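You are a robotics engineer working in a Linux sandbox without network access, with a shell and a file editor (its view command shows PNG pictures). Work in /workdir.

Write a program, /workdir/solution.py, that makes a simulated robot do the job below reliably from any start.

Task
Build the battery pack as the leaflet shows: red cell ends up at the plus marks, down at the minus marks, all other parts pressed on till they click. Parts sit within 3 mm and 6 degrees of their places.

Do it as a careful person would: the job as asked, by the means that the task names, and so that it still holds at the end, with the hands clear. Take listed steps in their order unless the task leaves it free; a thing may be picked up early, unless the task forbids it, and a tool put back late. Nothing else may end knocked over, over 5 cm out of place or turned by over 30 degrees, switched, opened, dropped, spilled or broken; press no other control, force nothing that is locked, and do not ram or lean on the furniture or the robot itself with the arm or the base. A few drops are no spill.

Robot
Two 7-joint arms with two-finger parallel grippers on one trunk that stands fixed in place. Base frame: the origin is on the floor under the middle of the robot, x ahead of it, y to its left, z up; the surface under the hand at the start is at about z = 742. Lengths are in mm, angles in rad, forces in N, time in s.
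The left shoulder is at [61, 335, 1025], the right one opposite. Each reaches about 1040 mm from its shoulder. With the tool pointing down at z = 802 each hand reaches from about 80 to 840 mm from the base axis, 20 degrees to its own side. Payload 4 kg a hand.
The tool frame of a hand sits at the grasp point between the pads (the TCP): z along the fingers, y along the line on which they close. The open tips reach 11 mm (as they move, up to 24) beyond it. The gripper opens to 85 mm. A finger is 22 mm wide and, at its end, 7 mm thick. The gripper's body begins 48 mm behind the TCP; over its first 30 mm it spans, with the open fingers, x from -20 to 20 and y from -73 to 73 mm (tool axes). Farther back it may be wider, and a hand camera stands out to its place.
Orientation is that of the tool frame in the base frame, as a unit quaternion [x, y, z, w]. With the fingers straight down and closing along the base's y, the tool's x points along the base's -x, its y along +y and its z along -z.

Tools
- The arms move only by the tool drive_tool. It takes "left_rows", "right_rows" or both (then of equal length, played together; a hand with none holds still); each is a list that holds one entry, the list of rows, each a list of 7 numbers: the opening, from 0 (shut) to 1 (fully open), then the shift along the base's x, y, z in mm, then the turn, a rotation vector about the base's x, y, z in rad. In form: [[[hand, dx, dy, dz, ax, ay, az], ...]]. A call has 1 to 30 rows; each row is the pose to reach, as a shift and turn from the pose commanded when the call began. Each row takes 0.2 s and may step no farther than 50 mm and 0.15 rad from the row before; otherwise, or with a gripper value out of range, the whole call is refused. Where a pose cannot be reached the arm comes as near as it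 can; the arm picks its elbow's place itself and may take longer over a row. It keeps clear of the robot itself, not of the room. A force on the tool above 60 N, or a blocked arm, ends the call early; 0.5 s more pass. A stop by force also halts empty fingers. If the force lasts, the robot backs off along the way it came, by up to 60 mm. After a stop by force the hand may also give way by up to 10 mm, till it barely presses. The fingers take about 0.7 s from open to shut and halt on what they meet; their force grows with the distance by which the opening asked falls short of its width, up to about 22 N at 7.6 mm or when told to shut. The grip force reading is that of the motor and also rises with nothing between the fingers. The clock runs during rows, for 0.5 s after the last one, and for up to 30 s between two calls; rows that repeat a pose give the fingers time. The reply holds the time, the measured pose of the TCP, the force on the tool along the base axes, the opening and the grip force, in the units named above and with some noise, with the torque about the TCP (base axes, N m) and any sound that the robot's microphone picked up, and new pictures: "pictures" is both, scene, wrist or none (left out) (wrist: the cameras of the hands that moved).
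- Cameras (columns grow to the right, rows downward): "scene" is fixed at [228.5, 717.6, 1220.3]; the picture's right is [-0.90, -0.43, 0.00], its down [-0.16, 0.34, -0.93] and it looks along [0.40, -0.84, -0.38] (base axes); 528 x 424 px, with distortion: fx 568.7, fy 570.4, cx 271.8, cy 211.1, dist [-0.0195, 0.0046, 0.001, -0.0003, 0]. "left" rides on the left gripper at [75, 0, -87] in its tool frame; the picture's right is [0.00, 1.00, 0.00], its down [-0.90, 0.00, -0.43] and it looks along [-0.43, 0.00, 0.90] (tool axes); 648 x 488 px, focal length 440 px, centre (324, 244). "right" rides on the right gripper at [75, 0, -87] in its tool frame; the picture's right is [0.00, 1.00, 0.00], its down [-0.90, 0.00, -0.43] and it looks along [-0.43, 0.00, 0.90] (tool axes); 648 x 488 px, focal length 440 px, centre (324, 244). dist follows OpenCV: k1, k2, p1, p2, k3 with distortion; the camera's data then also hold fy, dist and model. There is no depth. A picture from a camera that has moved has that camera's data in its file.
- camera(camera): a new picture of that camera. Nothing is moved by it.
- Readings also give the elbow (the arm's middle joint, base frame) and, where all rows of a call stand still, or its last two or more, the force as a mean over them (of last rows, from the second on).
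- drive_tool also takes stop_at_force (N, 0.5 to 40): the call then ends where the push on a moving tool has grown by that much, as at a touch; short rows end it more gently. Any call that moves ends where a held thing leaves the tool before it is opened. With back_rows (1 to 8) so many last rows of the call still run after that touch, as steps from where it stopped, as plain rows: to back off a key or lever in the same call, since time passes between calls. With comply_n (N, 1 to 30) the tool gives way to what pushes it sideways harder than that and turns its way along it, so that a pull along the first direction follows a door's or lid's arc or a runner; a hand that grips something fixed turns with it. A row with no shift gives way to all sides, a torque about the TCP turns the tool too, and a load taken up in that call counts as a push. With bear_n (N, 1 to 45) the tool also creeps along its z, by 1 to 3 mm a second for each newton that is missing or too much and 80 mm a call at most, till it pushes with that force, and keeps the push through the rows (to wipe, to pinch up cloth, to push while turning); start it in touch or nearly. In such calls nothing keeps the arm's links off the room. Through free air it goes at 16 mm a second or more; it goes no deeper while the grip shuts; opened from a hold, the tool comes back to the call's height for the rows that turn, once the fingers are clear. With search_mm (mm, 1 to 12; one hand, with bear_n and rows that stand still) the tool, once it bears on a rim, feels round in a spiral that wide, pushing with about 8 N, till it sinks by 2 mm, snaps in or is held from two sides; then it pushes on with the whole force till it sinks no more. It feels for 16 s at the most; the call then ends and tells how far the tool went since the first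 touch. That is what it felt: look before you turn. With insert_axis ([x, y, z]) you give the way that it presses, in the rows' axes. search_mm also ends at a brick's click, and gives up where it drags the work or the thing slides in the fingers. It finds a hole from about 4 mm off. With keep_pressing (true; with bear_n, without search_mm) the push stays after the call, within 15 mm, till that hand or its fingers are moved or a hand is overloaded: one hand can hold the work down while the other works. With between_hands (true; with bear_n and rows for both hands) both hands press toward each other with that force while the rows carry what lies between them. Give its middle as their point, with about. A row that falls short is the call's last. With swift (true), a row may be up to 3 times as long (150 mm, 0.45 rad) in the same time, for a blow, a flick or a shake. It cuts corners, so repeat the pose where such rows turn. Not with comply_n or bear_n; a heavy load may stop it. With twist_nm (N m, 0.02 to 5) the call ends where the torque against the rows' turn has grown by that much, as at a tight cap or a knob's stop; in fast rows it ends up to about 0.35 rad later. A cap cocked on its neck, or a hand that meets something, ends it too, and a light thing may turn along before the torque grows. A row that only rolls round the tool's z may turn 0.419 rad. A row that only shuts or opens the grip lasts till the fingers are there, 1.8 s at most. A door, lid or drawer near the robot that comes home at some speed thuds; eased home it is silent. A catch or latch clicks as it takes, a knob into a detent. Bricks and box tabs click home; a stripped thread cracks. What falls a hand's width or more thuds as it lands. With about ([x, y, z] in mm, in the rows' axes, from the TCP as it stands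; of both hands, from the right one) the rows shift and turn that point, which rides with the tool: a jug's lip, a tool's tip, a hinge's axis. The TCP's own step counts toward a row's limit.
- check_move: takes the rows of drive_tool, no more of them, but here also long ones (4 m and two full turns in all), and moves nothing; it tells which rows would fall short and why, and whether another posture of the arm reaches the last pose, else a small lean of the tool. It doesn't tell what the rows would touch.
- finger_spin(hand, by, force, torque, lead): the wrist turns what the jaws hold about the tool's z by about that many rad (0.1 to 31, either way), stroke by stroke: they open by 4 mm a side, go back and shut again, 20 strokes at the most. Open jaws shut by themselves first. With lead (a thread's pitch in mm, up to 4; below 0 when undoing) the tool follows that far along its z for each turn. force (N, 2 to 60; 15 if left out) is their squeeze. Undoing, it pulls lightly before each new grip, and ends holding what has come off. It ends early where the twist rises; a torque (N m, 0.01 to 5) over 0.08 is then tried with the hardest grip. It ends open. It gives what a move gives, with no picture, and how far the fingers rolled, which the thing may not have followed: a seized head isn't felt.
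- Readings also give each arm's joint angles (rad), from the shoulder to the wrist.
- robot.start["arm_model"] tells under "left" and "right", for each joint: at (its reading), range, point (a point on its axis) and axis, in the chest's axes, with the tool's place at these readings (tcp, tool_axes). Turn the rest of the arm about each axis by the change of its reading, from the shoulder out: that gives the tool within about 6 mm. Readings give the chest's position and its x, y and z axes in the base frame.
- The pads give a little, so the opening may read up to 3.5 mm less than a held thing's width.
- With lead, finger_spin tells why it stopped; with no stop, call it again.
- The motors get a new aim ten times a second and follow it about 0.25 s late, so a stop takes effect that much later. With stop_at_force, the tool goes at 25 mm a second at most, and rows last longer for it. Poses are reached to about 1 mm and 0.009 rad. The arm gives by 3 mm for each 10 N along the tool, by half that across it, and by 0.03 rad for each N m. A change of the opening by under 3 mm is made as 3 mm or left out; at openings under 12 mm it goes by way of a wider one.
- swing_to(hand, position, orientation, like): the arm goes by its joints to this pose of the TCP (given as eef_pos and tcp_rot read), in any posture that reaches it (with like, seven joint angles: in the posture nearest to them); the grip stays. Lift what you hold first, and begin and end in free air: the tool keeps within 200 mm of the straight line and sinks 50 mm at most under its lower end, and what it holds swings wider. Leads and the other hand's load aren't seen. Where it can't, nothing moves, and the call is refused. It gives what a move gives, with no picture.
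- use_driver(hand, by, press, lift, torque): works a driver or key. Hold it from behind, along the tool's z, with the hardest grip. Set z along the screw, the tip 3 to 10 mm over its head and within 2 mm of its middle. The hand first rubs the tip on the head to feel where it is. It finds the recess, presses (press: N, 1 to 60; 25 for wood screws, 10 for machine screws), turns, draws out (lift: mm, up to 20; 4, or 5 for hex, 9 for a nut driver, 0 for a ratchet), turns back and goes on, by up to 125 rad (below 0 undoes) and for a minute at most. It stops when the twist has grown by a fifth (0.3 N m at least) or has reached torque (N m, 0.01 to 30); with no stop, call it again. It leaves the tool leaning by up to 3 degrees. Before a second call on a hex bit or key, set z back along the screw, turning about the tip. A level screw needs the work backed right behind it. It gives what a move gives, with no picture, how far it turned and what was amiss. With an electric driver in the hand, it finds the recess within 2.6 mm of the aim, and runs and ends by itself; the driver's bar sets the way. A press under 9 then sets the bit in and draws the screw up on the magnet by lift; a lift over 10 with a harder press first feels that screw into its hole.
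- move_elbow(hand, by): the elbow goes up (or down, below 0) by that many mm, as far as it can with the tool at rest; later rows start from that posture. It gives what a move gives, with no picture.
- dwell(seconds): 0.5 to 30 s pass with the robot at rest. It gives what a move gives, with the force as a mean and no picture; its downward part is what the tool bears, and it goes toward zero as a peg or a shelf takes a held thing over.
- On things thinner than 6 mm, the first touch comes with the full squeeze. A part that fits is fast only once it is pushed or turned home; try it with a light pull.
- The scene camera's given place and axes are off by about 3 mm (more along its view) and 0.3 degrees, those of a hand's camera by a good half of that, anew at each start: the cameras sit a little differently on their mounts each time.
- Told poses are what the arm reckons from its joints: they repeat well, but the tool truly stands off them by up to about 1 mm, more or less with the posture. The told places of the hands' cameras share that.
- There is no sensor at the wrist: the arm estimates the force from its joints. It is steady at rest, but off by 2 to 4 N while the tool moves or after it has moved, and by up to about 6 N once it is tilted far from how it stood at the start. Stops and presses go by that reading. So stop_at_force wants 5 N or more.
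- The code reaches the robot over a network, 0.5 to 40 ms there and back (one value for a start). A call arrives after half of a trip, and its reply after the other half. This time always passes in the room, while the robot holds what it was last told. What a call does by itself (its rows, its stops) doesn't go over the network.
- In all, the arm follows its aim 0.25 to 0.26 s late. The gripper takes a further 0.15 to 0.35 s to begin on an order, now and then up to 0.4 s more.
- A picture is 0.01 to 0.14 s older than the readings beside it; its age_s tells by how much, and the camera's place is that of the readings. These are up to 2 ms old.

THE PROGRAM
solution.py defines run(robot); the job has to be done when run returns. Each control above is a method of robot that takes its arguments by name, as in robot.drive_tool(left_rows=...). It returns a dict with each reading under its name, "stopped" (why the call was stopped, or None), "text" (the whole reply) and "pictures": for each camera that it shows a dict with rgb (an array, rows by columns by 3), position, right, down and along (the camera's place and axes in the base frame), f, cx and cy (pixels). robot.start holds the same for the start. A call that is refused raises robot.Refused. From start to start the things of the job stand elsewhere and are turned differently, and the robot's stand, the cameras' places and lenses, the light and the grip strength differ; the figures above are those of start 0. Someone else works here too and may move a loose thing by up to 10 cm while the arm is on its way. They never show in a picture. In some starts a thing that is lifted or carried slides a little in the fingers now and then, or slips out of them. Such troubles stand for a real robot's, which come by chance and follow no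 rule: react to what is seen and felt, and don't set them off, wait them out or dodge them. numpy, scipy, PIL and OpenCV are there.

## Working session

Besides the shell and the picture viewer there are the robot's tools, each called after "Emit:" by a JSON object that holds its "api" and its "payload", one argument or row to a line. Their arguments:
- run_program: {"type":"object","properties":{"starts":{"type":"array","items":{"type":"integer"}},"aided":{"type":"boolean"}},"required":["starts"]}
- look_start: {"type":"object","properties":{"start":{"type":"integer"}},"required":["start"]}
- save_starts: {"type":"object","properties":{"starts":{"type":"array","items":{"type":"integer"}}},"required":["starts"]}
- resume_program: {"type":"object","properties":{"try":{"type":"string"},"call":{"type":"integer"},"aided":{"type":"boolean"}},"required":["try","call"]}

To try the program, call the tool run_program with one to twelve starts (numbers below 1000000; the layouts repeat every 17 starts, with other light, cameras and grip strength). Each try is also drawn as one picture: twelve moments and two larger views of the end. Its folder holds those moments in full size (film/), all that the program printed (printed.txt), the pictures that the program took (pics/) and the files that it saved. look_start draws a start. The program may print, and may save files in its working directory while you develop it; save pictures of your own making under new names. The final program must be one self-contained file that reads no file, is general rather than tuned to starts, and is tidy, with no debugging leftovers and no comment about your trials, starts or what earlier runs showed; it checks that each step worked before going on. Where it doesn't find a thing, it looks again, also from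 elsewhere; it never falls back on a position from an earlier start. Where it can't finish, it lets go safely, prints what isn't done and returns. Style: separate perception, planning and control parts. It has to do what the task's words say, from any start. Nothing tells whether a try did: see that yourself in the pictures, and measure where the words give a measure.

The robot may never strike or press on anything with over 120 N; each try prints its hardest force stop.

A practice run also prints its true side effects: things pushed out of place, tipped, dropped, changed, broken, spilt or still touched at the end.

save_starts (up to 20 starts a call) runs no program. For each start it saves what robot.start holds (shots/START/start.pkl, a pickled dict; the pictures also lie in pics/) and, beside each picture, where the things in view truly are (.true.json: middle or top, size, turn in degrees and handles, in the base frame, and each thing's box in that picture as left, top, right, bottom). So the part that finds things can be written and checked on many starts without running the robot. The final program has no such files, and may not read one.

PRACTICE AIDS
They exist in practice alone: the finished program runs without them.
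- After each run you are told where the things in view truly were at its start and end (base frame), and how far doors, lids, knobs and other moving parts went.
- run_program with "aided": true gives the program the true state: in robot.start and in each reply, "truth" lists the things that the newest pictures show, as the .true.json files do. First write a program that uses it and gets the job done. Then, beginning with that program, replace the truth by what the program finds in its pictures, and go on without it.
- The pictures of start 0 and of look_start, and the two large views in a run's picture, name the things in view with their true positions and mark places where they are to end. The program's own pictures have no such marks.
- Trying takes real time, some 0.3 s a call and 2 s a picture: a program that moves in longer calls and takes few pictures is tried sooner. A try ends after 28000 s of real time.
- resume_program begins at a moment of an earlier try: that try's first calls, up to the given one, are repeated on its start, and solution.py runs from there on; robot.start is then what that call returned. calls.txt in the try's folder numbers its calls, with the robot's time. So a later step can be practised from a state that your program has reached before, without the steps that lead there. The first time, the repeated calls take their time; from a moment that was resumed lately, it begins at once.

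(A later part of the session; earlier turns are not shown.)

```bash
cd /workdir && cat src/a_head.py src/b_shapes.py
```

```text
"""Builds the seven-cell battery pack of the leaflet with a two-armed robot.

The file has five parts:
  geometry     poses, and rigid shapes made of convex solids
  the kit      what its things look like, and where the leaflet puts them
  perception   finds those shapes in the hand cameras' pictures
  planning     chooses hands, grips, postures and ways that keep clear of everything
  control      carries that out, checks each step, and starts afresh after a mishap

Lengths are in mm and forces in N. A pose is a 4 x 4 matrix. Joint angles and twists are
in rad; yaws, tilts and the angles given to `turn` are in degrees.
"""
import copy
import itertools
import math
import re
from contextlib import contextmanager, suppress
from dataclasses import dataclass, replace
from functools import cached_property, lru_cache

import cv2
import numpy as np
from scipy.sparse.csgraph import dijkstra
from scipy.spatial.transform import Rotation

HANDS = ("left", "right")
UP = np.array([0.0, 0.0, 1.0])
TABLE_Z = 741.0     # between the bare top and the 2 mm mat on it


class Trouble(Exception):
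    """A step did not work."""


def LOG(*words):
    with open('log.txt', 'a') as file:
        print(*words, file=file)


def KEEP(builder, view, count=[0]):
    import pickle
    count[0] += 1
    LOG('VIEW', count[0])
    pickle.dump({'shot': builder.rig.last_shot, 'mount': {h: c.mount for h, c in builder.cameras.items()}, 'gains': view.gains, 'start': {k: builder.rig.robot.start[k] for k in ('arm_model', 'chest position', 'chest axes')}, 'hand': builder.rig.last_hand, 'truth': builder.rig.truth,
                 'things': [(t.kind.name, t.frame) for t in builder.scene.things], 'seated': [(s.kind.name, s.frame) for s in SEATS if s in builder.scene.seated],
                 'room': (builder.scene.room.mat_low, builder.scene.room.mat_high, builder.scene.room.fixtures[2][1]),
                 'load': builder.load and (builder.load.thing.kind.name, builder.load.frame)}, open('view%03d.pkl' % count[0], 'wb'))
    return view


# ======================================================================================
# Geometry
# ======================================================================================

def pose(position=(0, 0, 0), rotation=np.eye(3)):
    result = np.eye(4)
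    result[:3, :3] = rotation
    result[:3, 3] = position
    return result


def turn(axis, degrees):
    """The pose that turns about the axis "x", "y" or "z"."""
    return pose(rotation=Rotation.from_euler(axis, degrees, degrees=True).as_matrix())


def shift(x=0.0, y=0.0, z=0.0):
    return pose((x, y, z))


def spins(count):
    """A stack of poses that turn about z in equal steps."""
    return np.array([turn("z", 360 * index / count) for index in range(count)])


def inverse(frame):
    return pose(-frame[:3, :3].T @ frame[:3, 3], frame[:3, :3].T)


def carry(frame, points):
    """Points given in a frame (or in a stack of frames), in the frame's parent."""
    return points @ np.swapaxes(frame[..., :3, :3], -1, -2) + frame[..., None, :3, 3]


def unit(vectors):
    return vectors / np.maximum(np.linalg.norm(vectors, axis=-1, keepdims=True), 1e-9)


def ramp(values, zero, one):
    return np.clip((values - zero) / (one - zero), 0, 1)


def rotation_between(start, end):
    return Rotation.from_matrix(end[:3, :3] @ start[:3, :3].T).as_rotvec()


def nudged(frame, twists, pivot, axes=np.eye(3)):
    """The frame shifted and turned about its point `pivot` by twists given in `axes`."""
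    twists = np.asarray(twists, float)
    spin = Rotation.from_rotvec(twists[..., 3:] @ axes.T).as_matrix()
    result = np.zeros(twists.shape[:-1] + (4, 4))
    result[..., :3, :3] = spin @ frame[:3, :3]
    result[..., :3, 3] = (frame[:3, :3] @ pivot + frame[:3, 3] + twists[..., :3] @ axes.T
                          - result[..., :3, :3] @ pivot)
    result[..., 3, 3] = 1.0
    return result


def spread(shape, first, second):
    """How far a shape's points lie apart, at most, in two poses."""
    return np.linalg.norm(carry(first, shape.corners) - carry(second, shape.corners), axis=1).max()


class Solid:
    """A convex prism of one paint, with rounded edges. A print is a thin one that has no bulk.
    Each of its edges is a row of two corners and two faces."""

    def __init__(self, outline, low, high, paint, rounding=0.0, is_print=False):
        outline = np.asarray(outline, float)
        count = len(outline)
        here = np.arange(count)
        after = (here + 1) % count
        sides = outline[after] - outline
        self.paint, self.rounding, self.is_print = paint, rounding, is_print
        self.corners = np.vstack([np.c_[outline, np.full(count, z)] for z in (low, high)])
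        self.normals = np.vstack([unit(np.c_[sides[:, 1], -sides[:, 0], np.zeros(count)]),
                                  -UP, UP])
        self.edges = np.vstack([np.c_[here, after, here, np.full(count, count)],
                                np.c_[here + count, after + count, here, np.full(count, count + 1)],
                                np.c_[after, after + count, here, after]])

    def placed(self, frame):
        moved = copy.copy(self)
        moved.corners, moved.normals = carry(frame, self.corners), self.normals @ frame[:3, :3].T
        return moved

    def surface(self, spacing):
        """Evenly spread points on the faces, with their normals and areas."""
        count = len(self.corners) // 2
        points, normals, areas = [], [], []
        faces = [[i, (i + 1) % count, (i + 1) % count + count, i + count] for i in range(count)]
        faces += [list(range(count)), list(range(count, 2 * count))]
        for face, normal in zip(faces, self.normals):
            ring = self.corners[face]
            along = unit(ring[1] - ring[0])
            axes = np.array([along, np.cross(normal, along)])
            flat = (ring - ring[0]) @ axes.T
            size = np.ptp(flat, axis=0)
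            steps = np.maximum(np.round(size / spacing), 1).astype(int)
            grid = (np.mgrid[:steps[0], :steps[1]].reshape(2, -1).T + 0.5) * size / steps
            grid += flat.min(axis=0)
            contour = flat.astype(np.float32)
            grid = grid[[cv2.pointPolygonTest(contour, tuple(p), False) >= 0 for p in grid]]
            points.append(ring[0] + grid @ axes)
            normals.append(np.tile(normal, (len(grid), 1)))
            areas.append(np.full(len(grid), cv2.contourArea(contour) / max(len(grid), 1)))
        return np.vstack(points), np.vstack(normals), np.concatenate(areas)


def block(x0, x1, y0, y1, z0, z1, paint, **finish):
    return Solid([(x0, y0), (x1, y0), (x1, y1), (x0, y1)], z0, z1, paint, **finish)


def drum(radius, z0, z1, paint, x=0.0, y=0.0, **finish):
    angles = np.arange(20) * math.pi / 10
    outline = 1.008 * radius * np.c_[np.cos(angles), np.sin(angles)] + (x, y)
    return Solid(outline, z0, z1, paint, **finish)


class Shape:
    """A rigid thing made of solids."""

    def __init__(self, solids, spacing=4.0):
        self.solids, self.spacing = solids, spacing
        self.paints = np.array([s.paint for s in solids])
        self.roundings = np.array([s.rounding for s in solids])
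        self.bulky = np.array([not s.is_print for s in solids])
        self.normals = np.vstack([s.normals for s in solids])
        self.offsets = np.concatenate([(s.corners @ s.normals.T).max(axis=0) for s in solids])
        self.first_face = np.cumsum([0] + [len(s.normals) for s in solids[:-1]])
        first_corner = np.cumsum([0] + [len(s.corners) for s in solids[:-1]])
        self.corners = np.vstack([s.corners for s in solids])
        self.edges = np.vstack([
            np.c_[s.edges + (c, c, f, f), np.full(len(s.edges), index)]
            for index, (s, c, f) in enumerate(zip(solids, first_corner, self.first_face))])
        self.middles = np.array([s.corners.mean(axis=0) for s in solids])
        self.centre = (self.corners.min(axis=0) + self.corners.max(axis=0)) / 2
        self.radius = np.linalg.norm(self.corners - self.centre, axis=1).max()

    def gaps(self, points):
        """How far points lie outside each solid (below zero: inside)."""
        return np.maximum.reduceat(points @ self.normals.T - self.offsets, self.first_face, axis=-1)

    def cast(self, eye, rays):
        """For unit rays from one point: the distance to the first solid met, and its index."""
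        depth, index = np.full(len(rays), np.inf), np.full(len(rays), -1)
        near = np.linalg.norm(np.cross(rays, self.centre - eye), axis=1) < self.radius
        if near.any():
            slope = (rays[near] @ self.normals.T).astype(np.float32)
            slope[slope == 0] = 1e-9
            reach = (self.offsets - self.normals @ eye).astype(np.float32) / slope
            enter = np.maximum.reduceat(np.where(slope < 0, reach, -np.inf), self.first_face, axis=1)
            leave = np.minimum.reduceat(np.where(slope > 0, reach, np.inf), self.first_face, axis=1)
            enter[(enter > leave) | (enter < 0)] = np.inf
            depth[near] = enter.min(axis=1)
            index[near] = np.where(np.isfinite(depth[near]), enter.argmin(axis=1), -1)
        return depth, index

    @cached_property
    def skin(self):
        """Points on the outer surface: places, normals, areas and paints."""
        pieces = [s.surface(self.spacing / 2 if s.is_print else self.spacing) for s in self.solids]
        points, normals, areas = map(np.concatenate, zip(*pieces))
        paints = np.repeat(self.paints, [len(piece[0]) for piece in pieces])
        bare = (self.gaps(points + 0.03 * normals).min(axis=1) > 0) & (areas > 1.0)
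        return points[bare], normals[bare], areas[bare], paints[bare]


# ======================================================================================
# The kit: the shapes of its things, and of the hand
# ======================================================================================

# The paints. CLUTTER is whatever is neither mat nor table; ANY is not looked for.
DARK, LIGHT, GREY, RED, ORANGE, TEAL, BLUE, BOARD, GOLD, MAT, CLUTTER, ANY = range(12)

SOCKET_X = 26.0 * np.arange(-3, 4)      # along the base, from its red post to its black one
FILM = 0.1                              # thickness given to a print


def patch(x0, x1, y0, y1, z, paint):
    return block(x0, x1, y0, y1, z, z + FILM, paint, is_print=True)


def spot(radius, z, paint, x=0.0, y=0.0):
    return drum(radius, z, z + FILM, paint, x, y, is_print=True)


def base_solids():
    solids = [block(-177, 179.5, -33.6, 33.6, 0, 4, DARK), block(-93.5, 93.5, -15.5, 15.5, 4, 20, DARK),
              block(-117, -95, -12, 12, 4, 66, RED), drum(3.7, 66, 83, RED, -106),
              block(95, 117, -12, 12, 4, 66, DARK), drum(5.2, 66, 83, DARK, 106),
              block(-165, -135, -5, 5, 4, 17, GREY),
              block(151, 165, -20, 4, 4, 17, LIGHT),
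              block(151, 165, 6, 20, 4, 17, LIGHT)]
    for index, x in enumerate(SOCKET_X):
        solids.append(spot(12.3, 20, ANY, x))
        for y in (-25, 25):
            if index % 2:
                solids.append(patch(x - 6.5, x + 6.5, y - 1.75, y + 1.75, 4, LIGHT))
            else:
                solids += [patch(x - 6.5, x + 6.5, y - 1.75, y + 1.75, 4, RED),
                           patch(x - 1.75, x + 1.75, y + 1.75, y + 6.5, 4, RED),
                           patch(x - 1.75, x + 1.75, y - 6.5, y - 1.75, 4, RED)]
    return solids


def holder_solids():
    arc = np.linspace(-math.pi / 2, math.pi / 2, 11)
    end = np.vstack([[(93.5, -15.5)], np.c_[105.5 + 15.5 * np.cos(arc), 15.5 * np.sin(arc)], [(93.5, 15.5)]])
    solids = [Solid(-end, 0, 18, RED), Solid(end, 0, 18, GREY), block(-93.5, 93.5, -15.5, 15.5, 0, 18, GREY)]
    for z in (-FILM, 18):
        solids += [spot(11.2, z, ANY, x) for x in SOCKET_X]
        solids += [spot(4.7, z, ANY, -106), spot(6.0, z, ANY, 106)]
    return solids


RACK_HOLES = [(x, -24.0) for x in (-60, -20, 20, 60)] + [(x, 24.0) for x in (-40, 0, 40)]

BASE = Shape(base_solids(), spacing=9.0)
HOLDER = Shape(holder_solids(), spacing=6.0)
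CELL = Shape([drum(10.5, -35, 25.3, TEAL, rounding=1.2), drum(10.5, 25.3, 34, RED, rounding=0.3),
              drum(4.3, 34, 35, LIGHT), spot(8.7, -35 - FILM, LIGHT)], spacing=5.0)
LINK = Shape([block(-25, 25, -11.3, 11.3, 10, 22, BLUE, rounding=1.2), block(-18.2, 18.2, -4, 4, 22, 23, LIGHT),
              drum(10.7, 0, 10, ANY, -13), drum(10.7, 0, 10, ANY, 13)], spacing=3.5)
CAP = Shape([drum(12, 10, 22, RED, rounding=0.6), drum(10.7, 0, 10, ANY), drum(4.8, 22, 27.5, ANY),
             drum(4.8, 27.5, 29, GOLD, rounding=0.5)], spacing=3.0)
MODULE = Shape([block(-15, 15, -25, 25, 8, 20, BOARD, rounding=1.2), block(-4, 4, -17.2, 1, 0, 8, LIGHT),
                block(-4, 4, 9, 17.2, 0, 8, LIGHT), patch(-7, 7, -21.3, -17, 20, LIGHT),
                patch(-5, 5, 8.5, 16.8, 20, DARK), patch(-9.5, -3.5, -4.5, -0.5, 20, DARK),
                patch(1.8, 7.8, -4.5, -0.5, 20, DARK)], spacing=3.0)
FUSE = Shape([block(-14.4, 14.4, -4, 4, 10.5, 29, ORANGE, rounding=0.6),
              block(-15.5, 15.5, -5, 5, 29, 32, ORANGE, rounding=0.8),
              block(-12, 12, -1.5, 1.5, 0, 10.5, ORANGE, rounding=0.3),
              *(block(x, x + 8.1, y, y + FILM, 0.7, 10.5, ANY, is_print=True)
                for x in (-11.8, 3.7) for y in (-1.5 - FILM, 1.5))], spacing=3.0)
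RACK = Shape([block(-80, 80, -44, 44, 0, 4, LIGHT)]
             + [drum(14, 4, 20, LIGHT, x, y) for x, y in RACK_HOLES]
             + [spot(11.5, 20, ANY, x, y) for x, y in RACK_HOLES], spacing=9.0)
STAND = Shape([block(-24, 24, -51.5, 51.5, 0, 3, LIGHT), block(-7, 7, -3, 35, 3, 13, LIGHT),
               block(-15, 15, -42, -32, 3, 16, LIGHT)], spacing=6.0)
SIDEWAYS = pose(rotation=np.array([[0.0, 0, 1], [1, 0, 0], [0, 1, 0]]))     # outlines in y and z
LEAFLET = Shape([Solid([(-96.5, 0), (-93, 0), (46, 262), (43, 264)], -210, 210, CLUTTER).placed(SIDEWAYS),
                 Solid([(-90, 0), (96, 0), (45, 255)], -203, 203, ANY).placed(SIDEWAYS),
                 patch(-210, 210, -150, -97, 0, MAT), patch(-260, -210, -150, 0, 0, MAT),
                 patch(210, 260, -150, 0, 0, MAT)], spacing=22.0)


def tip_reach(width):
    """How far the fingertips stand beyond the TCP at an opening."""
    return 10.8 + 0.92 * (math.sqrt(57.15 ** 2 - (width / 2 - 4.6) ** 2) - 42.8)


def bar(start, end, radius):
    """The outline of a straight bar between two points."""
    along = radius * unit(np.subtract(end, start))
    across = np.array([-along[1], along[0]])
    return [start - along - across, end + along - across, end + along + across, start - along + across]


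def pad_solids(width):
    tip, bevel = tip_reach(width), 3.0
    outline = [(-11, tip - 38), (11, tip - 38), (11, tip - bevel), (11 - bevel, tip),
               (bevel - 11, tip), (-11, tip - bevel)]
    pad = Solid(outline, -width / 2 - 6.6, -width / 2, ANY).placed(turn("x", 90))
    return [pad, pad.placed(turn("z", 180))]


@lru_cache(maxsize=64)
def gripper_shape(width):
    """The hand in its tool frame, with its linkage, body and cameras."""
    tip, half = tip_reach(width), width / 2
    knuckle, crank = np.array([half + 26, tip - 52]), np.array([62.5, -67 - 0.33 * width])
    back = block(-7.5, 7.5, half + 6.6, half + 13.5, tip - 42, tip - 6.5, ANY)
    finger = [block(-13.5, 13.5, half + 1, half + 14, tip - 52, tip - 39, ANY),
              Solid(bar(knuckle, crank, 6.5), -13.5, 13.5, ANY).placed(SIDEWAYS),
              Solid(bar(np.array([half + 10, tip - 46]), knuckle, 6), -13.5, 13.5, ANY).placed(SIDEWAYS),
              Solid(bar(np.array([half + 3, tip - 58]), np.array([13.0, -86]), 6.5), -19, 19, ANY).placed(SIDEWAYS)]
    palm = [(-42, -95), (42, -95), (42, -78), (16, -48), (-16, -48), (-42, -78)]
    body = [Solid(palm, -19, 19, ANY).placed(SIDEWAYS),
            drum(40, -250, -88, ANY), block(-56, -32, -18, 18, -130, -86, ANY),
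            block(38, 95, -18, 18, -120, -86, ANY), block(30, 88, -46, 46, -175, -120, ANY)]
    both = [solid.placed(side) for solid in [back, *finger] for side in spins(2)]
    return Shape(pad_solids(width) + both + body)


# ======================================================================================
# The kit: its sorts of things, and their places in the pack
# ======================================================================================

UPRIGHT, OVERTURNED, ON_SIDE, ON_END = np.eye(4), turn("x", 180), turn("x", 90), turn("y", 90)
ABOUT = turn("z", 180)
ROUND = 24      # the symmetry that stands for a round thing


@dataclass(eq=False)
class Kind:
    """A sort of thing: its shape, how many there are, and how it is told from the rest."""
    name: str
    shape: Shape
    count: int
    keys: list                  # the paints that give it away, each with its middle and its size
    rests: list                 # the turns in which it can lie on a level top
    steady: int = 0             # in how many of the first of those it may be set down
    symmetry: int = 1           # in how many turns about its z it fits its seat
    flip: np.ndarray = None     # the half turn after which it looks much the same

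    @property
    def is_part(self):
        return self.steady > 0

    def resting(self, rest):
        return shift(z=-carry(rest, self.shape.corners)[:, 2].min()) @ rest


KINDS = {kind.name: kind for kind in [
    Kind("base", BASE, 1, [(RED, (-106, 0, 60), 22)], [UPRIGHT]),
    Kind("holder", HOLDER, 1, [(RED, (-107, 0, 12), 22)], [UPRIGHT, ON_SIDE], steady=1),
    Kind("rack", RACK, 1, [(LIGHT, (0, 0, 4), 100)], [UPRIGHT], flip=ABOUT),
    Kind("stand", STAND, 1, [(LIGHT, (0, 0, 3), 60)], [UPRIGHT], flip=ABOUT),
    Kind("cell", CELL, 7, [(TEAL, (0, 0, 0), 20), (RED, (0, 0, 32), 18), (LIGHT, (0, 0, -35), 14)],
         [UPRIGHT, OVERTURNED, ON_SIDE], steady=3, symmetry=ROUND, flip=shift(z=-8) @ OVERTURNED),
    Kind("link", LINK, 3, [(BLUE, (0, 0, 16), 28)], [UPRIGHT, OVERTURNED, ON_SIDE, ON_END], steady=3, symmetry=2),
    Kind("module", MODULE, 1, [(BOARD, (0, 0, 14), 30)],
         [UPRIGHT, OVERTURNED, ON_SIDE, turn("x", -90), ON_END, turn("y", -90)], steady=6, flip=ABOUT),
    Kind("fuse", FUSE, 1, [(ORANGE, (0, 0, 21), 20)],
         [turn("x", 88), OVERTURNED, ON_END, UPRIGHT], steady=1, symmetry=2),
    Kind("cap", CAP, 1, [(RED, (0, 0, 16), 20)], [UPRIGHT, ON_SIDE, OVERTURNED], steady=2, symmetry=ROUND)]}


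@dataclass(eq=False)
class Seat:
    """A part's place in the pack."""
    label: str
    kind: Kind
    frame: np.ndarray       # in the base's frame
    entry: float            # how high over its place the part first meets what takes it
    catch: float            # how high over it a well aimed part may stop under a light push
    button: tuple = None    # the point on which the part is pressed till it clicks
    dodge: float = 0.0      # the hand comes down this far back along its axis, to pass an overhang
    peek: float = 0.0       # the part is held this far aside for a look, as it would hide the base
    wrong_way_up: np.ndarray = None     # the half turn after which the part looks the same but does not latch


# In the order of the leaflet's steps.
SEATS = [*(Seat(f"cell {n + 1} (red end up)", KINDS["cell"], shift(SOCKET_X[n], 0, 39.5), 16, 9)
           for n in (0, 2, 4, 6)),
         *(Seat(f"cell {n + 1} (red end down)", KINDS["cell"], shift(SOCKET_X[n], 0, 39.5) @ OVERTURNED, 16, 9)
           for n in (1, 3, 5)),
         Seat("the holder", KINDS["holder"], shift(0, 0, 66), 17, 6, (13, 0, 18), peek=35.0,
              wrong_way_up=shift(z=18) @ OVERTURNED),
         *(Seat(f"the link on cells {n + 1} and {n + 2}", KINDS["link"], shift(SOCKET_X[n] + 13, 0, 74), 10, 6,
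                (0, 0, 23)) for n in (1, 3, 5)),
         Seat("the cap", KINDS["cap"], shift(SOCKET_X[0], 0, 74), 10, 6, (0, 0, 29)),
         Seat("the module", KINDS["module"], shift(158, 0, 11), 7, 9, (0, 0, 20)),
         Seat("the fuse", KINDS["fuse"], shift(-150, 0, 8), 9, 9, (0, 0, 32), dodge=22.0)]
```

```bash
cd /workdir && cat src/c_vision.py
```

```text
# ======================================================================================
# Perception: pictures, and fitting a shape to them
# ======================================================================================

MAT_TINT = np.array([0.645, 1.0, 0.825])
PAINT_WEIGHT = {DARK: 0.25, LIGHT: 0.6, GREY: 0.5, RED: 1.5, CLUTTER: 0.4, ANY: 0.0}
SIGHT_LINES = unit(np.array([(x, y, z) for x in range(-2, 3) for y in range(-2, 3)
                             for z in range(-2, 3) if max(abs(x), abs(y), abs(z)) == 2], float))


def band(values, low_zero, low_one, high_one, high_zero):
    return ramp(values, low_zero, low_one) * ramp(values, high_zero, high_one)


def white_balance(rgb, gains, cast=0.2):
    """Gains that give the green mat its own tint; the old ones where too little of it shows.
    The old ones may leave a warm or a cool cast of up to `cast`."""
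    pixels = cv2.resize(rgb, None, fx=0.25, fy=0.25, interpolation=cv2.INTER_AREA).reshape(-1, 3) + 1.0
    needed = MAT_TINT * pixels[:, 1:2] / pixels
    red, _, blue = np.log(needed / gains).T
    mat = (abs(red + blue) < 0.2) & (abs(red - blue) < cast) & (65 < pixels[:, 1]) & (pixels[:, 1] < 235)
    return np.median(needed[mat], axis=0) if mat.mean() > 0.08 else gains


def paint_maps(rgb):
    """How well each pixel fits each paint, from 0 to 1."""
    hue, saturation, value = cv2.split(cv2.cvtColor(rgb, cv2.COLOR_RGB2HSV))
    hue = (hue + 30) % 360 - 30
    saturation = saturation * value / np.maximum(value, 0.2)
    neutral = ramp(saturation, 0.27, 0.17)
    maps = np.zeros(hue.shape + (ANY + 1,), np.float32)
    maps[..., DARK] = neutral * ramp(value, 0.62, 0.42)
    maps[..., LIGHT] = neutral * ramp(value, 0.32, 0.55)
    maps[..., GREY] = neutral * ramp(value, 0.18, 0.32)
    maps[..., RED] = band(hue, -25, -12, 12, 21) * ramp(saturation, 0.25, 0.42)
    maps[..., ORANGE] = band(hue, 16, 24, 48, 58) * ramp(saturation + 0.1 * ramp(value, 0.6, 0.9), 0.48, 0.58)
    maps[..., GOLD] = band(hue, 18, 28, 58, 70) * ramp(saturation, 0.2, 0.4)
    maps[..., TEAL] = band(hue, 158, 166, 193, 201) * ramp(saturation, 0.32, 0.44)
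    glare = ramp(value, 0.45, 0.75)
    maps[..., BLUE] = band(hue, 200, 210, 235, 245) * ramp(saturation + 0.17 * glare, 0.38, 0.47)
    maps[..., BOARD] = (band(hue, 70, 90, 140, 146) * ramp(saturation + 0.08 * glare, 0.12, 0.22)
                        + band(hue, 140, 146, 150, 157) * ramp(saturation, 0.46, 0.54))
    maps[..., MAT] = band(hue, 138, 145, 157, 163) * band(saturation, 0.22, 0.28, 0.44, 0.5)
    wood = band(hue, 20, 27, 50, 62) * band(saturation, 0.22, 0.29, 0.5, 0.58)
    maps[..., CLUTTER] = 1 - np.maximum(maps[..., MAT], wood)
    return maps


class View:
    """One picture of a hand camera, with what is known about that hand."""

    def __init__(self, shot, mount, gains):
        picture, self.tool = shot.picture, shot.tool
        self.gains = white_balance(picture["rgb"], gains)
        rgb = np.minimum(picture["rgb"] / 255 * self.gains, self.gains.min())
        self.rgb = cv2.GaussianBlur(rgb.astype(np.float32), (0, 0), 0.6)
        self.maps = paint_maps(self.rgb)
        self.size = np.array(rgb.shape[1::-1])
        self.focal, self.centre = picture["f"], np.array([picture["cx"], picture["cy"]]) - 0.5
        axes = Rotation.from_matrix(np.array([picture[k] for k in ("right", "down", "along")]).T).as_matrix()
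        camera = self.tool @ mount @ inverse(self.tool) @ pose(picture["position"], axes)
        self.eye, self.axes = camera[:3, 3], camera[:3, :3]
        self.lens = np.vstack([np.c_[self.focal * np.eye(2), self.centre], UP]) @ inverse(camera)[:3]
        self.hand = gripper_shape(round(shot.width, 1))
        self.hidden = self.cover(self.hand, self.tool, grow=3)
        self.hidden[[0, -1]] = self.hidden[:, [0, -1]] = True
        self.claim([])

    def claim(self, things, afresh=True):
        """Notes for each pixel the depth and the paint of the known thing that it shows."""
        if afresh:
            self.depth = np.where(self.hidden, 0, np.inf).astype(np.float32)
            self.paint = np.full(self.hidden.shape, -1, np.int8)
        for shape, frame in things:
            rows, columns = 2 * np.array(np.nonzero(self.cover(shape, frame)[::2, ::2]))
            pixels = np.c_[columns, rows] + 0.5
            distance, paint = first_met(self, pixels, [(shape, frame)])
            depth = distance * (self.rays(pixels) @ self.axes[:, 2])
            nearer = depth < self.depth[rows, columns]
            for down, right in ((0, 0), (0, 1), (1, 0), (1, 1)):
                where = rows[nearer] + down, columns[nearer] + right
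                self.depth[where], self.paint[where] = depth[nearer], paint[nearer]
        self.depth[self.hidden] = 0

    def project(self, points):
        """The pixels and the depths of some points."""
        local = (points - self.eye) @ self.axes
        depth = np.maximum(local[..., 2], 1e-3)
        return self.centre + self.focal * local[..., :2] / depth[..., None], depth

    def rays(self, pixels):
        return unit(np.c_[(pixels - self.centre) / self.focal, np.ones(len(pixels))]) @ self.axes.T

    def inside(self, pixels, border=1):
        return ((pixels > border) & (pixels < self.size - 1 - border)).all(axis=-1)

    def may_show(self, shape, frames):
        """Whether a thing may show in the picture, for a pose or a stack of poses."""
        pixels, depth = self.project(carry(frames, shape.centre[None])[..., 0, :])
        return self.inside(pixels, -1.3 * self.focal * shape.radius / depth[..., None]) & (depth > 20)

    def cover(self, shape, frame, grow=0):
        """The mask of the pixels that a thing fills."""
        mask = np.zeros(self.maps.shape[:2], np.uint8)
        for solid in shape.solids:
            pixels, depth = self.project(carry(frame, solid.corners))
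            if not solid.is_print and (depth > 20).sum() > len(depth) / 2:
                hull = cv2.convexHull(np.clip(pixels[depth > 5], -9000, 9000).round().astype(np.int32))
                cv2.fillConvexPoly(mask, hull, 1)
        return cv2.dilate(mask, np.ones((2 * grow + 1,) * 2, np.uint8)) > 0

    def sample(self, image, pixels):
        pixels = pixels.astype(np.float32)
        return cv2.remap(image, pixels[..., 0], pixels[..., 1], cv2.INTER_LINEAR,
                         borderMode=cv2.BORDER_REPLICATE)

    def fit_of(self, pixels, paints):
        """How well some pixels fit some paints."""
        columns, rows = np.moveaxis(np.clip(pixels + 0.5, 0, self.size - 1).astype(np.int32), -1, 0)
        return self.maps[rows, columns, paints]

    def evidence(self, frames, points, paints):
        """For points in each of a stack of frames: how well the picture fits their paints, and
        whether that is news, which it is if they are in sight and no known thing explains the paint."""
        matrices = (self.lens @ frames).astype(np.float32)
        across, down, depth = np.swapaxes(matrices[..., :3] @ points.T.astype(np.float32) + matrices[..., 3:], 0, 1)
        depth = np.maximum(depth, 1)
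        columns = np.clip(across / depth + 0.5, 0, self.size[0] - 1).astype(np.int32)
        index = np.clip(down / depth + 0.5, 0, self.size[1] - 1).astype(np.int32) * int(self.size[0]) + columns
        return (self.maps.take(index * (ANY + 1) + paints),
                (self.depth.take(index) > depth - 3) & (self.paint.take(index) != paints))


@lru_cache(maxsize=32)
def exposure(shape):
    """For each sight line: which skin points the shape itself does not hide."""
    eyes = shape.centre + 10 * shape.radius * SIGHT_LINES
    return np.array([shape.cast(eye, unit(lines))[0] > np.linalg.norm(lines, axis=1) - 1.0
                     for eye, lines in zip(eyes, shape.skin[0] - eyes[:, None])])


def paint_score(shape, poses, views, count=None, strictness=1.0):
    """For each pose: the skin area seen in its own paint less `strictness` times that seen
    in another, and the area seen at all. Faces seen at a slant count for less."""
    points, normals, areas, paints = shape.skin
    weights = areas * np.array([PAINT_WEIGHT.get(p, 1.0) for p in paints])
    chosen = np.flatnonzero(weights)
    if count and count < len(chosen):
        marks = (np.arange(count) + 0.5) / count * weights.sum()
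        chosen = np.searchsorted(np.cumsum(weights), marks)
        weights = np.full(len(weights), weights.sum() / count)
    points, normals, weights, paints = points[chosen], normals[chosen], weights[chosen], paints[chosen]
    exposed = exposure(shape)[:, chosen]
    score, seen = np.zeros(len(poses)), np.zeros(len(poses))
    for view in views:
        near, batch = np.flatnonzero(view.may_show(shape, poses)), 100000 // len(points)
        for some in (near[first:first + batch] for first in range(0, len(near), batch)):
            eyes = np.einsum("nij,ni->nj", poses[some, :3, :3], view.eye - poses[some, :3, 3])
            lines = unit(eyes - shape.centre)
            fit, news = view.evidence(poses[some], points, paints)
            area = np.maximum(lines @ normals.T - 0.15, 0) * weights * news
            area *= exposed[(lines @ SIGHT_LINES.T).argmax(axis=1)]
            score[some] += (area * (fit - strictness * (1 - fit))).sum(axis=1)
            seen[some] += area.sum(axis=1)
    return score, seen


def improve(shape, frame, views, scatter, strictness=1.0, rounds=7, tries=90, axes=np.eye(3)):
    """Raises the paint score by a random search that narrows as it goes."""
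    random = np.random.default_rng(0)
    middle, scatter = np.zeros(6), np.array(scatter, float)
    for _ in range(rounds):
        twists = middle + scatter * random.standard_normal((tries, 6))
        twists[0] = middle
        score, _ = paint_score(shape, nudged(frame, twists, shape.centre, axes), views, 300, strictness)
        best = twists[np.argsort(-score)[:tries // 7]]
        scatter = 0.35 * scatter + 0.65 * np.sqrt(((best - middle) ** 2).mean(axis=0))
        middle = best.mean(axis=0)
    return nudged(frame, middle, shape.centre, axes)


def first_met(view, pixels, things):
    """Distance to and paint of the first solid along the pixels' rays (-1 where there is none)."""
    rays = view.rays(pixels)
    depth, paint = np.full(len(rays), np.inf), np.full(len(rays), -1)
    for shape, frame in things:
        distance, index = shape.cast((view.eye - frame[:3, 3]) @ frame[:3, :3], rays @ frame[:3, :3])
        nearer = distance < depth
        depth[nearer], paint[nearer] = distance[nearer], shape.paints[index[nearer]]
    return depth, paint


def outline(shape, frame, view, others, spacing):
    """Points on the shape's visible paint borders: their places on the shape,
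    their outward normals in the picture, and the paints inside and outside."""
    eye = (view.eye - frame[:3, 3]) @ frame[:3, :3]
    front = shape.normals @ eye > shape.offsets
    edges = shape.edges[front[shape.edges[:, 2]] != front[shape.edges[:, 3]]]
    pixels, depth = view.project(carry(frame, shape.corners))
    edges = edges[(depth[edges[:, 0]] > 25) & (depth[edges[:, 1]] > 25)]
    spans = pixels[edges[:, 1]] - pixels[edges[:, 0]]
    lengths = np.linalg.norm(spans, axis=1)
    marks = np.arange(spacing / 2, lengths.sum(), spacing)
    which = np.searchsorted(np.cumsum(lengths), marks)
    share = ((np.cumsum(lengths)[which] - marks) / lengths[which])[:, None]
    points = share * shape.corners[edges[which, 0]] + (1 - share) * shape.corners[edges[which, 1]]
    normals = unit(spans[which] @ [[0, 1], [-1, 0]])
    pixels, _ = view.project(carry(frame, points))
    middles, _ = view.project(carry(frame, shape.middles[edges[which, 4]]))
    normals *= np.sign(((pixels - middles) * normals).sum(axis=1))[:, None]
    shown = view.inside(pixels, 4)
    points, normals, pixels, edges = (a[shown] for a in (points, normals, pixels, edges[which]))
    own = shape.paints[edges[:, 4]]
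    things = [(shape, frame), *others]
    distance = np.linalg.norm(points - eye, axis=1)
    depth, _ = first_met(view, pixels, things)
    _, inner = first_met(view, pixels - 1.5 * normals, things)
    beyond, outer = first_met(view, pixels + 1.5 * normals, things)
    keep = (depth > distance - 1.0) & (inner == own) & (outer != own) & (beyond > distance - 4.0)
    first, second = shape.normals[edges[:, 2]], shape.normals[edges[:, 3]]
    mitre = (first + second) / (1 + (first * second).sum(axis=1))[:, None]
    grazing = unit(np.cross(np.cross(first, second), points - eye))
    grazing *= np.sign((grazing * mitre).sum(axis=1))[:, None]
    points = points + shape.roundings[edges[:, 4], None] * (grazing - mitre)
    return points[keep], normals[keep], own[keep], np.where(outer[keep] < 0, ANY, outer[keep])


def find_borders(view, pixels, normals, inner, outer, reach):
    """How far along each normal the paint border really lies, and how sure that is."""
    steps = np.arange(-reach - 3, reach + 4)
    lines = pixels[:, None] + steps[:, None] * normals[:, None]
    colours = view.sample(view.rgb, lines)
    change = view.fit_of(lines, inner[:, None]) - view.fit_of(lines, outer[:, None])
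    fall = (change[:, :-6] + change[:, 1:-5] - change[:, 5:-1] - change[:, 6:]) / 2
    fall = np.clip(fall, 0, 1) + np.where((inner == ANY) & np.isin(outer, (ANY, DARK, GREY)), 0.4, 0.05)[:, None]
    slope = np.linalg.norm(colours[:, 4:-2] - colours[:, 2:-4], axis=-1)
    best = (fall * np.sqrt(slope) * np.exp(-0.5 * (steps[3:-3] / reach) ** 2)).argmax(axis=1)
    rows = np.arange(len(best))
    local = colours[rows[:, None], best[:, None] + np.arange(7)]
    contrast = local[:, 5] - local[:, 1]
    rise = np.maximum((np.diff(local, axis=1) * contrast[:, None]).sum(axis=-1), 0) ** 2 + 1e-12
    fine = (rise * np.arange(-2.5, 3)).sum(axis=1) / rise.sum(axis=1)
    sure = np.minimum(2 * fall[rows, best], 1) * ramp(np.linalg.norm(contrast, axis=1), 0.02, 0.1)
    return steps[3:-3][best] + fine, sure


@dataclass
class Fit:
    """The outcome of an edge fit."""
    frame: np.ndarray
    found: float        # the share of the visible paint borders that lie where they should
    length: float       # of those borders, in pixels

    @property
    def merit(self):
        return self.found * self.length / (self.length + 25)


def fit_edges(shape, frame, views, doubt, others=(), axes=np.eye(3), reaches=(8, 5, 3, 2), hand=True):
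    """Fits the shape's paint borders to the pictures. `doubt` tells how far the given pose may be
    off in `axes`; the other things, and the hand unless told otherwise, may hide the borders.
    Of several pictures each may be shifted by a few pixels, as the cameras' axes are not exact."""
    views = [view for view in views if view.may_show(shape, frame)]
    start, doubt, slack = frame, np.asarray(doubt, float), 1.5 * (len(views) > 1)
    state = np.zeros(6 + 2 * len(views))
    for reach in reaches:
        matches, length = [], 0
        for index, view in enumerate(views):
            spacing = np.clip(shape.radius * view.focal / np.linalg.norm(
                carry(frame, shape.centre[None])[0] - view.eye) / 30, 2.0, 5.0)
            points, normals, inner, outer = outline(
                shape, frame, view, [*others, (view.hand, view.tool)] if hand else others, spacing)
            if len(points) >= 4:
                slide = np.zeros((len(state) - 6, len(points)))
                slide[2 * index:2 * index + 2] = slack * normals.T
                pixels = view.project(carry(frame, points))[0] + normals * (state[6:] @ slide)[:, None]
                offset, sure = find_borders(view, pixels, normals, inner, outer, reach)
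                matches.append((view, points, normals, pixels + offset[:, None] * normals, sure, slide))
                length += spacing * len(points)
        if not matches:
            return Fit(start, 0.0, 0)
        sure, slide = (np.hstack([match[k] for match in matches]) for k in (4, 5))
        for scale in (reach / 2, reach / 3, reach / 4):
            probes = nudged(start, (state[:6] + 1e-3 * np.eye(7, 6, -1)) * doubt, shape.centre, axes)
            misses = np.hstack([((view.project(carry(probes, points))[0] - seen) * normals).sum(axis=-1)
                                for view, points, normals, seen, _, _ in matches]) + state[6:] @ slide
            slopes = np.vstack([(misses[1:] - misses[0]) / 1e-3, slide])
            weighted = slopes * 0.5 * sure / (1 + (misses[0] / scale) ** 2) ** 2
            step = np.linalg.solve(weighted @ slopes.T + np.eye(len(state)), -weighted @ misses[0] - state)
            state = state + step
        frame = nudged(start, state[:6] * doubt, shape.centre, axes)
    return Fit(frame, float(np.mean(sure * (abs(misses[0] + step @ slopes) < 1.3))), length)


@dataclass
class Shot:
    """A picture, with the pose and the opening of the hand that took it."""
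    picture: dict
    tool: np.ndarray
    width: float


class HandCamera:
    """Turns one hand's shots into views."""

    def __init__(self):
        self.gains, self.mount = np.ones(3), np.eye(4)

    def calibrate(self, shots):
        """From shots with the hand open: the camera's colour cast, and, by the dark pads, how it really sits."""
        last, pictures = shots[-1], [shot.picture["rgb"] for shot in shots]
        self.gains = white_balance(np.vstack(pictures), self.gains, cast=0.8)
        view = View(Shot({**last.picture, "rgb": np.mean(pictures, axis=0)}, last.tool, last.width),
                    np.eye(4), self.gains)
        pads = Shape(pad_solids(last.width))
        points, normals, _, _ = outline(pads, last.tool, view, [(view.hand, last.tool)], 4.0)
        offsets = np.mgrid[-6:6.1:0.6, -6:6.1:0.6, -10:10.1:1].reshape(3, -1).T @ view.axes.T
        pixels, _ = view.project(carry(last.tool, points) + offsets[:, None])
        brightness = cv2.GaussianBlur(view.rgb.mean(axis=2), (0, 0), 1.5)
        contrast = view.sample(brightness, pixels + 2 * normals) - view.sample(brightness, pixels - 2 * normals)
        seen = fit_edges(pads, shift(*offsets[contrast.sum(axis=1).argmax()]) @ last.tool, [view],
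                         [3, 3, 3, 1e-4, 1e-4, 0.005], axes=view.axes, reaches=(5, 3, 2), hand=False)
        self.mount = inverse(seen.frame) @ last.tool

    def view(self, shot):
        view = View(shot, self.mount, self.gains)
        self.gains = view.gains
        return view
```

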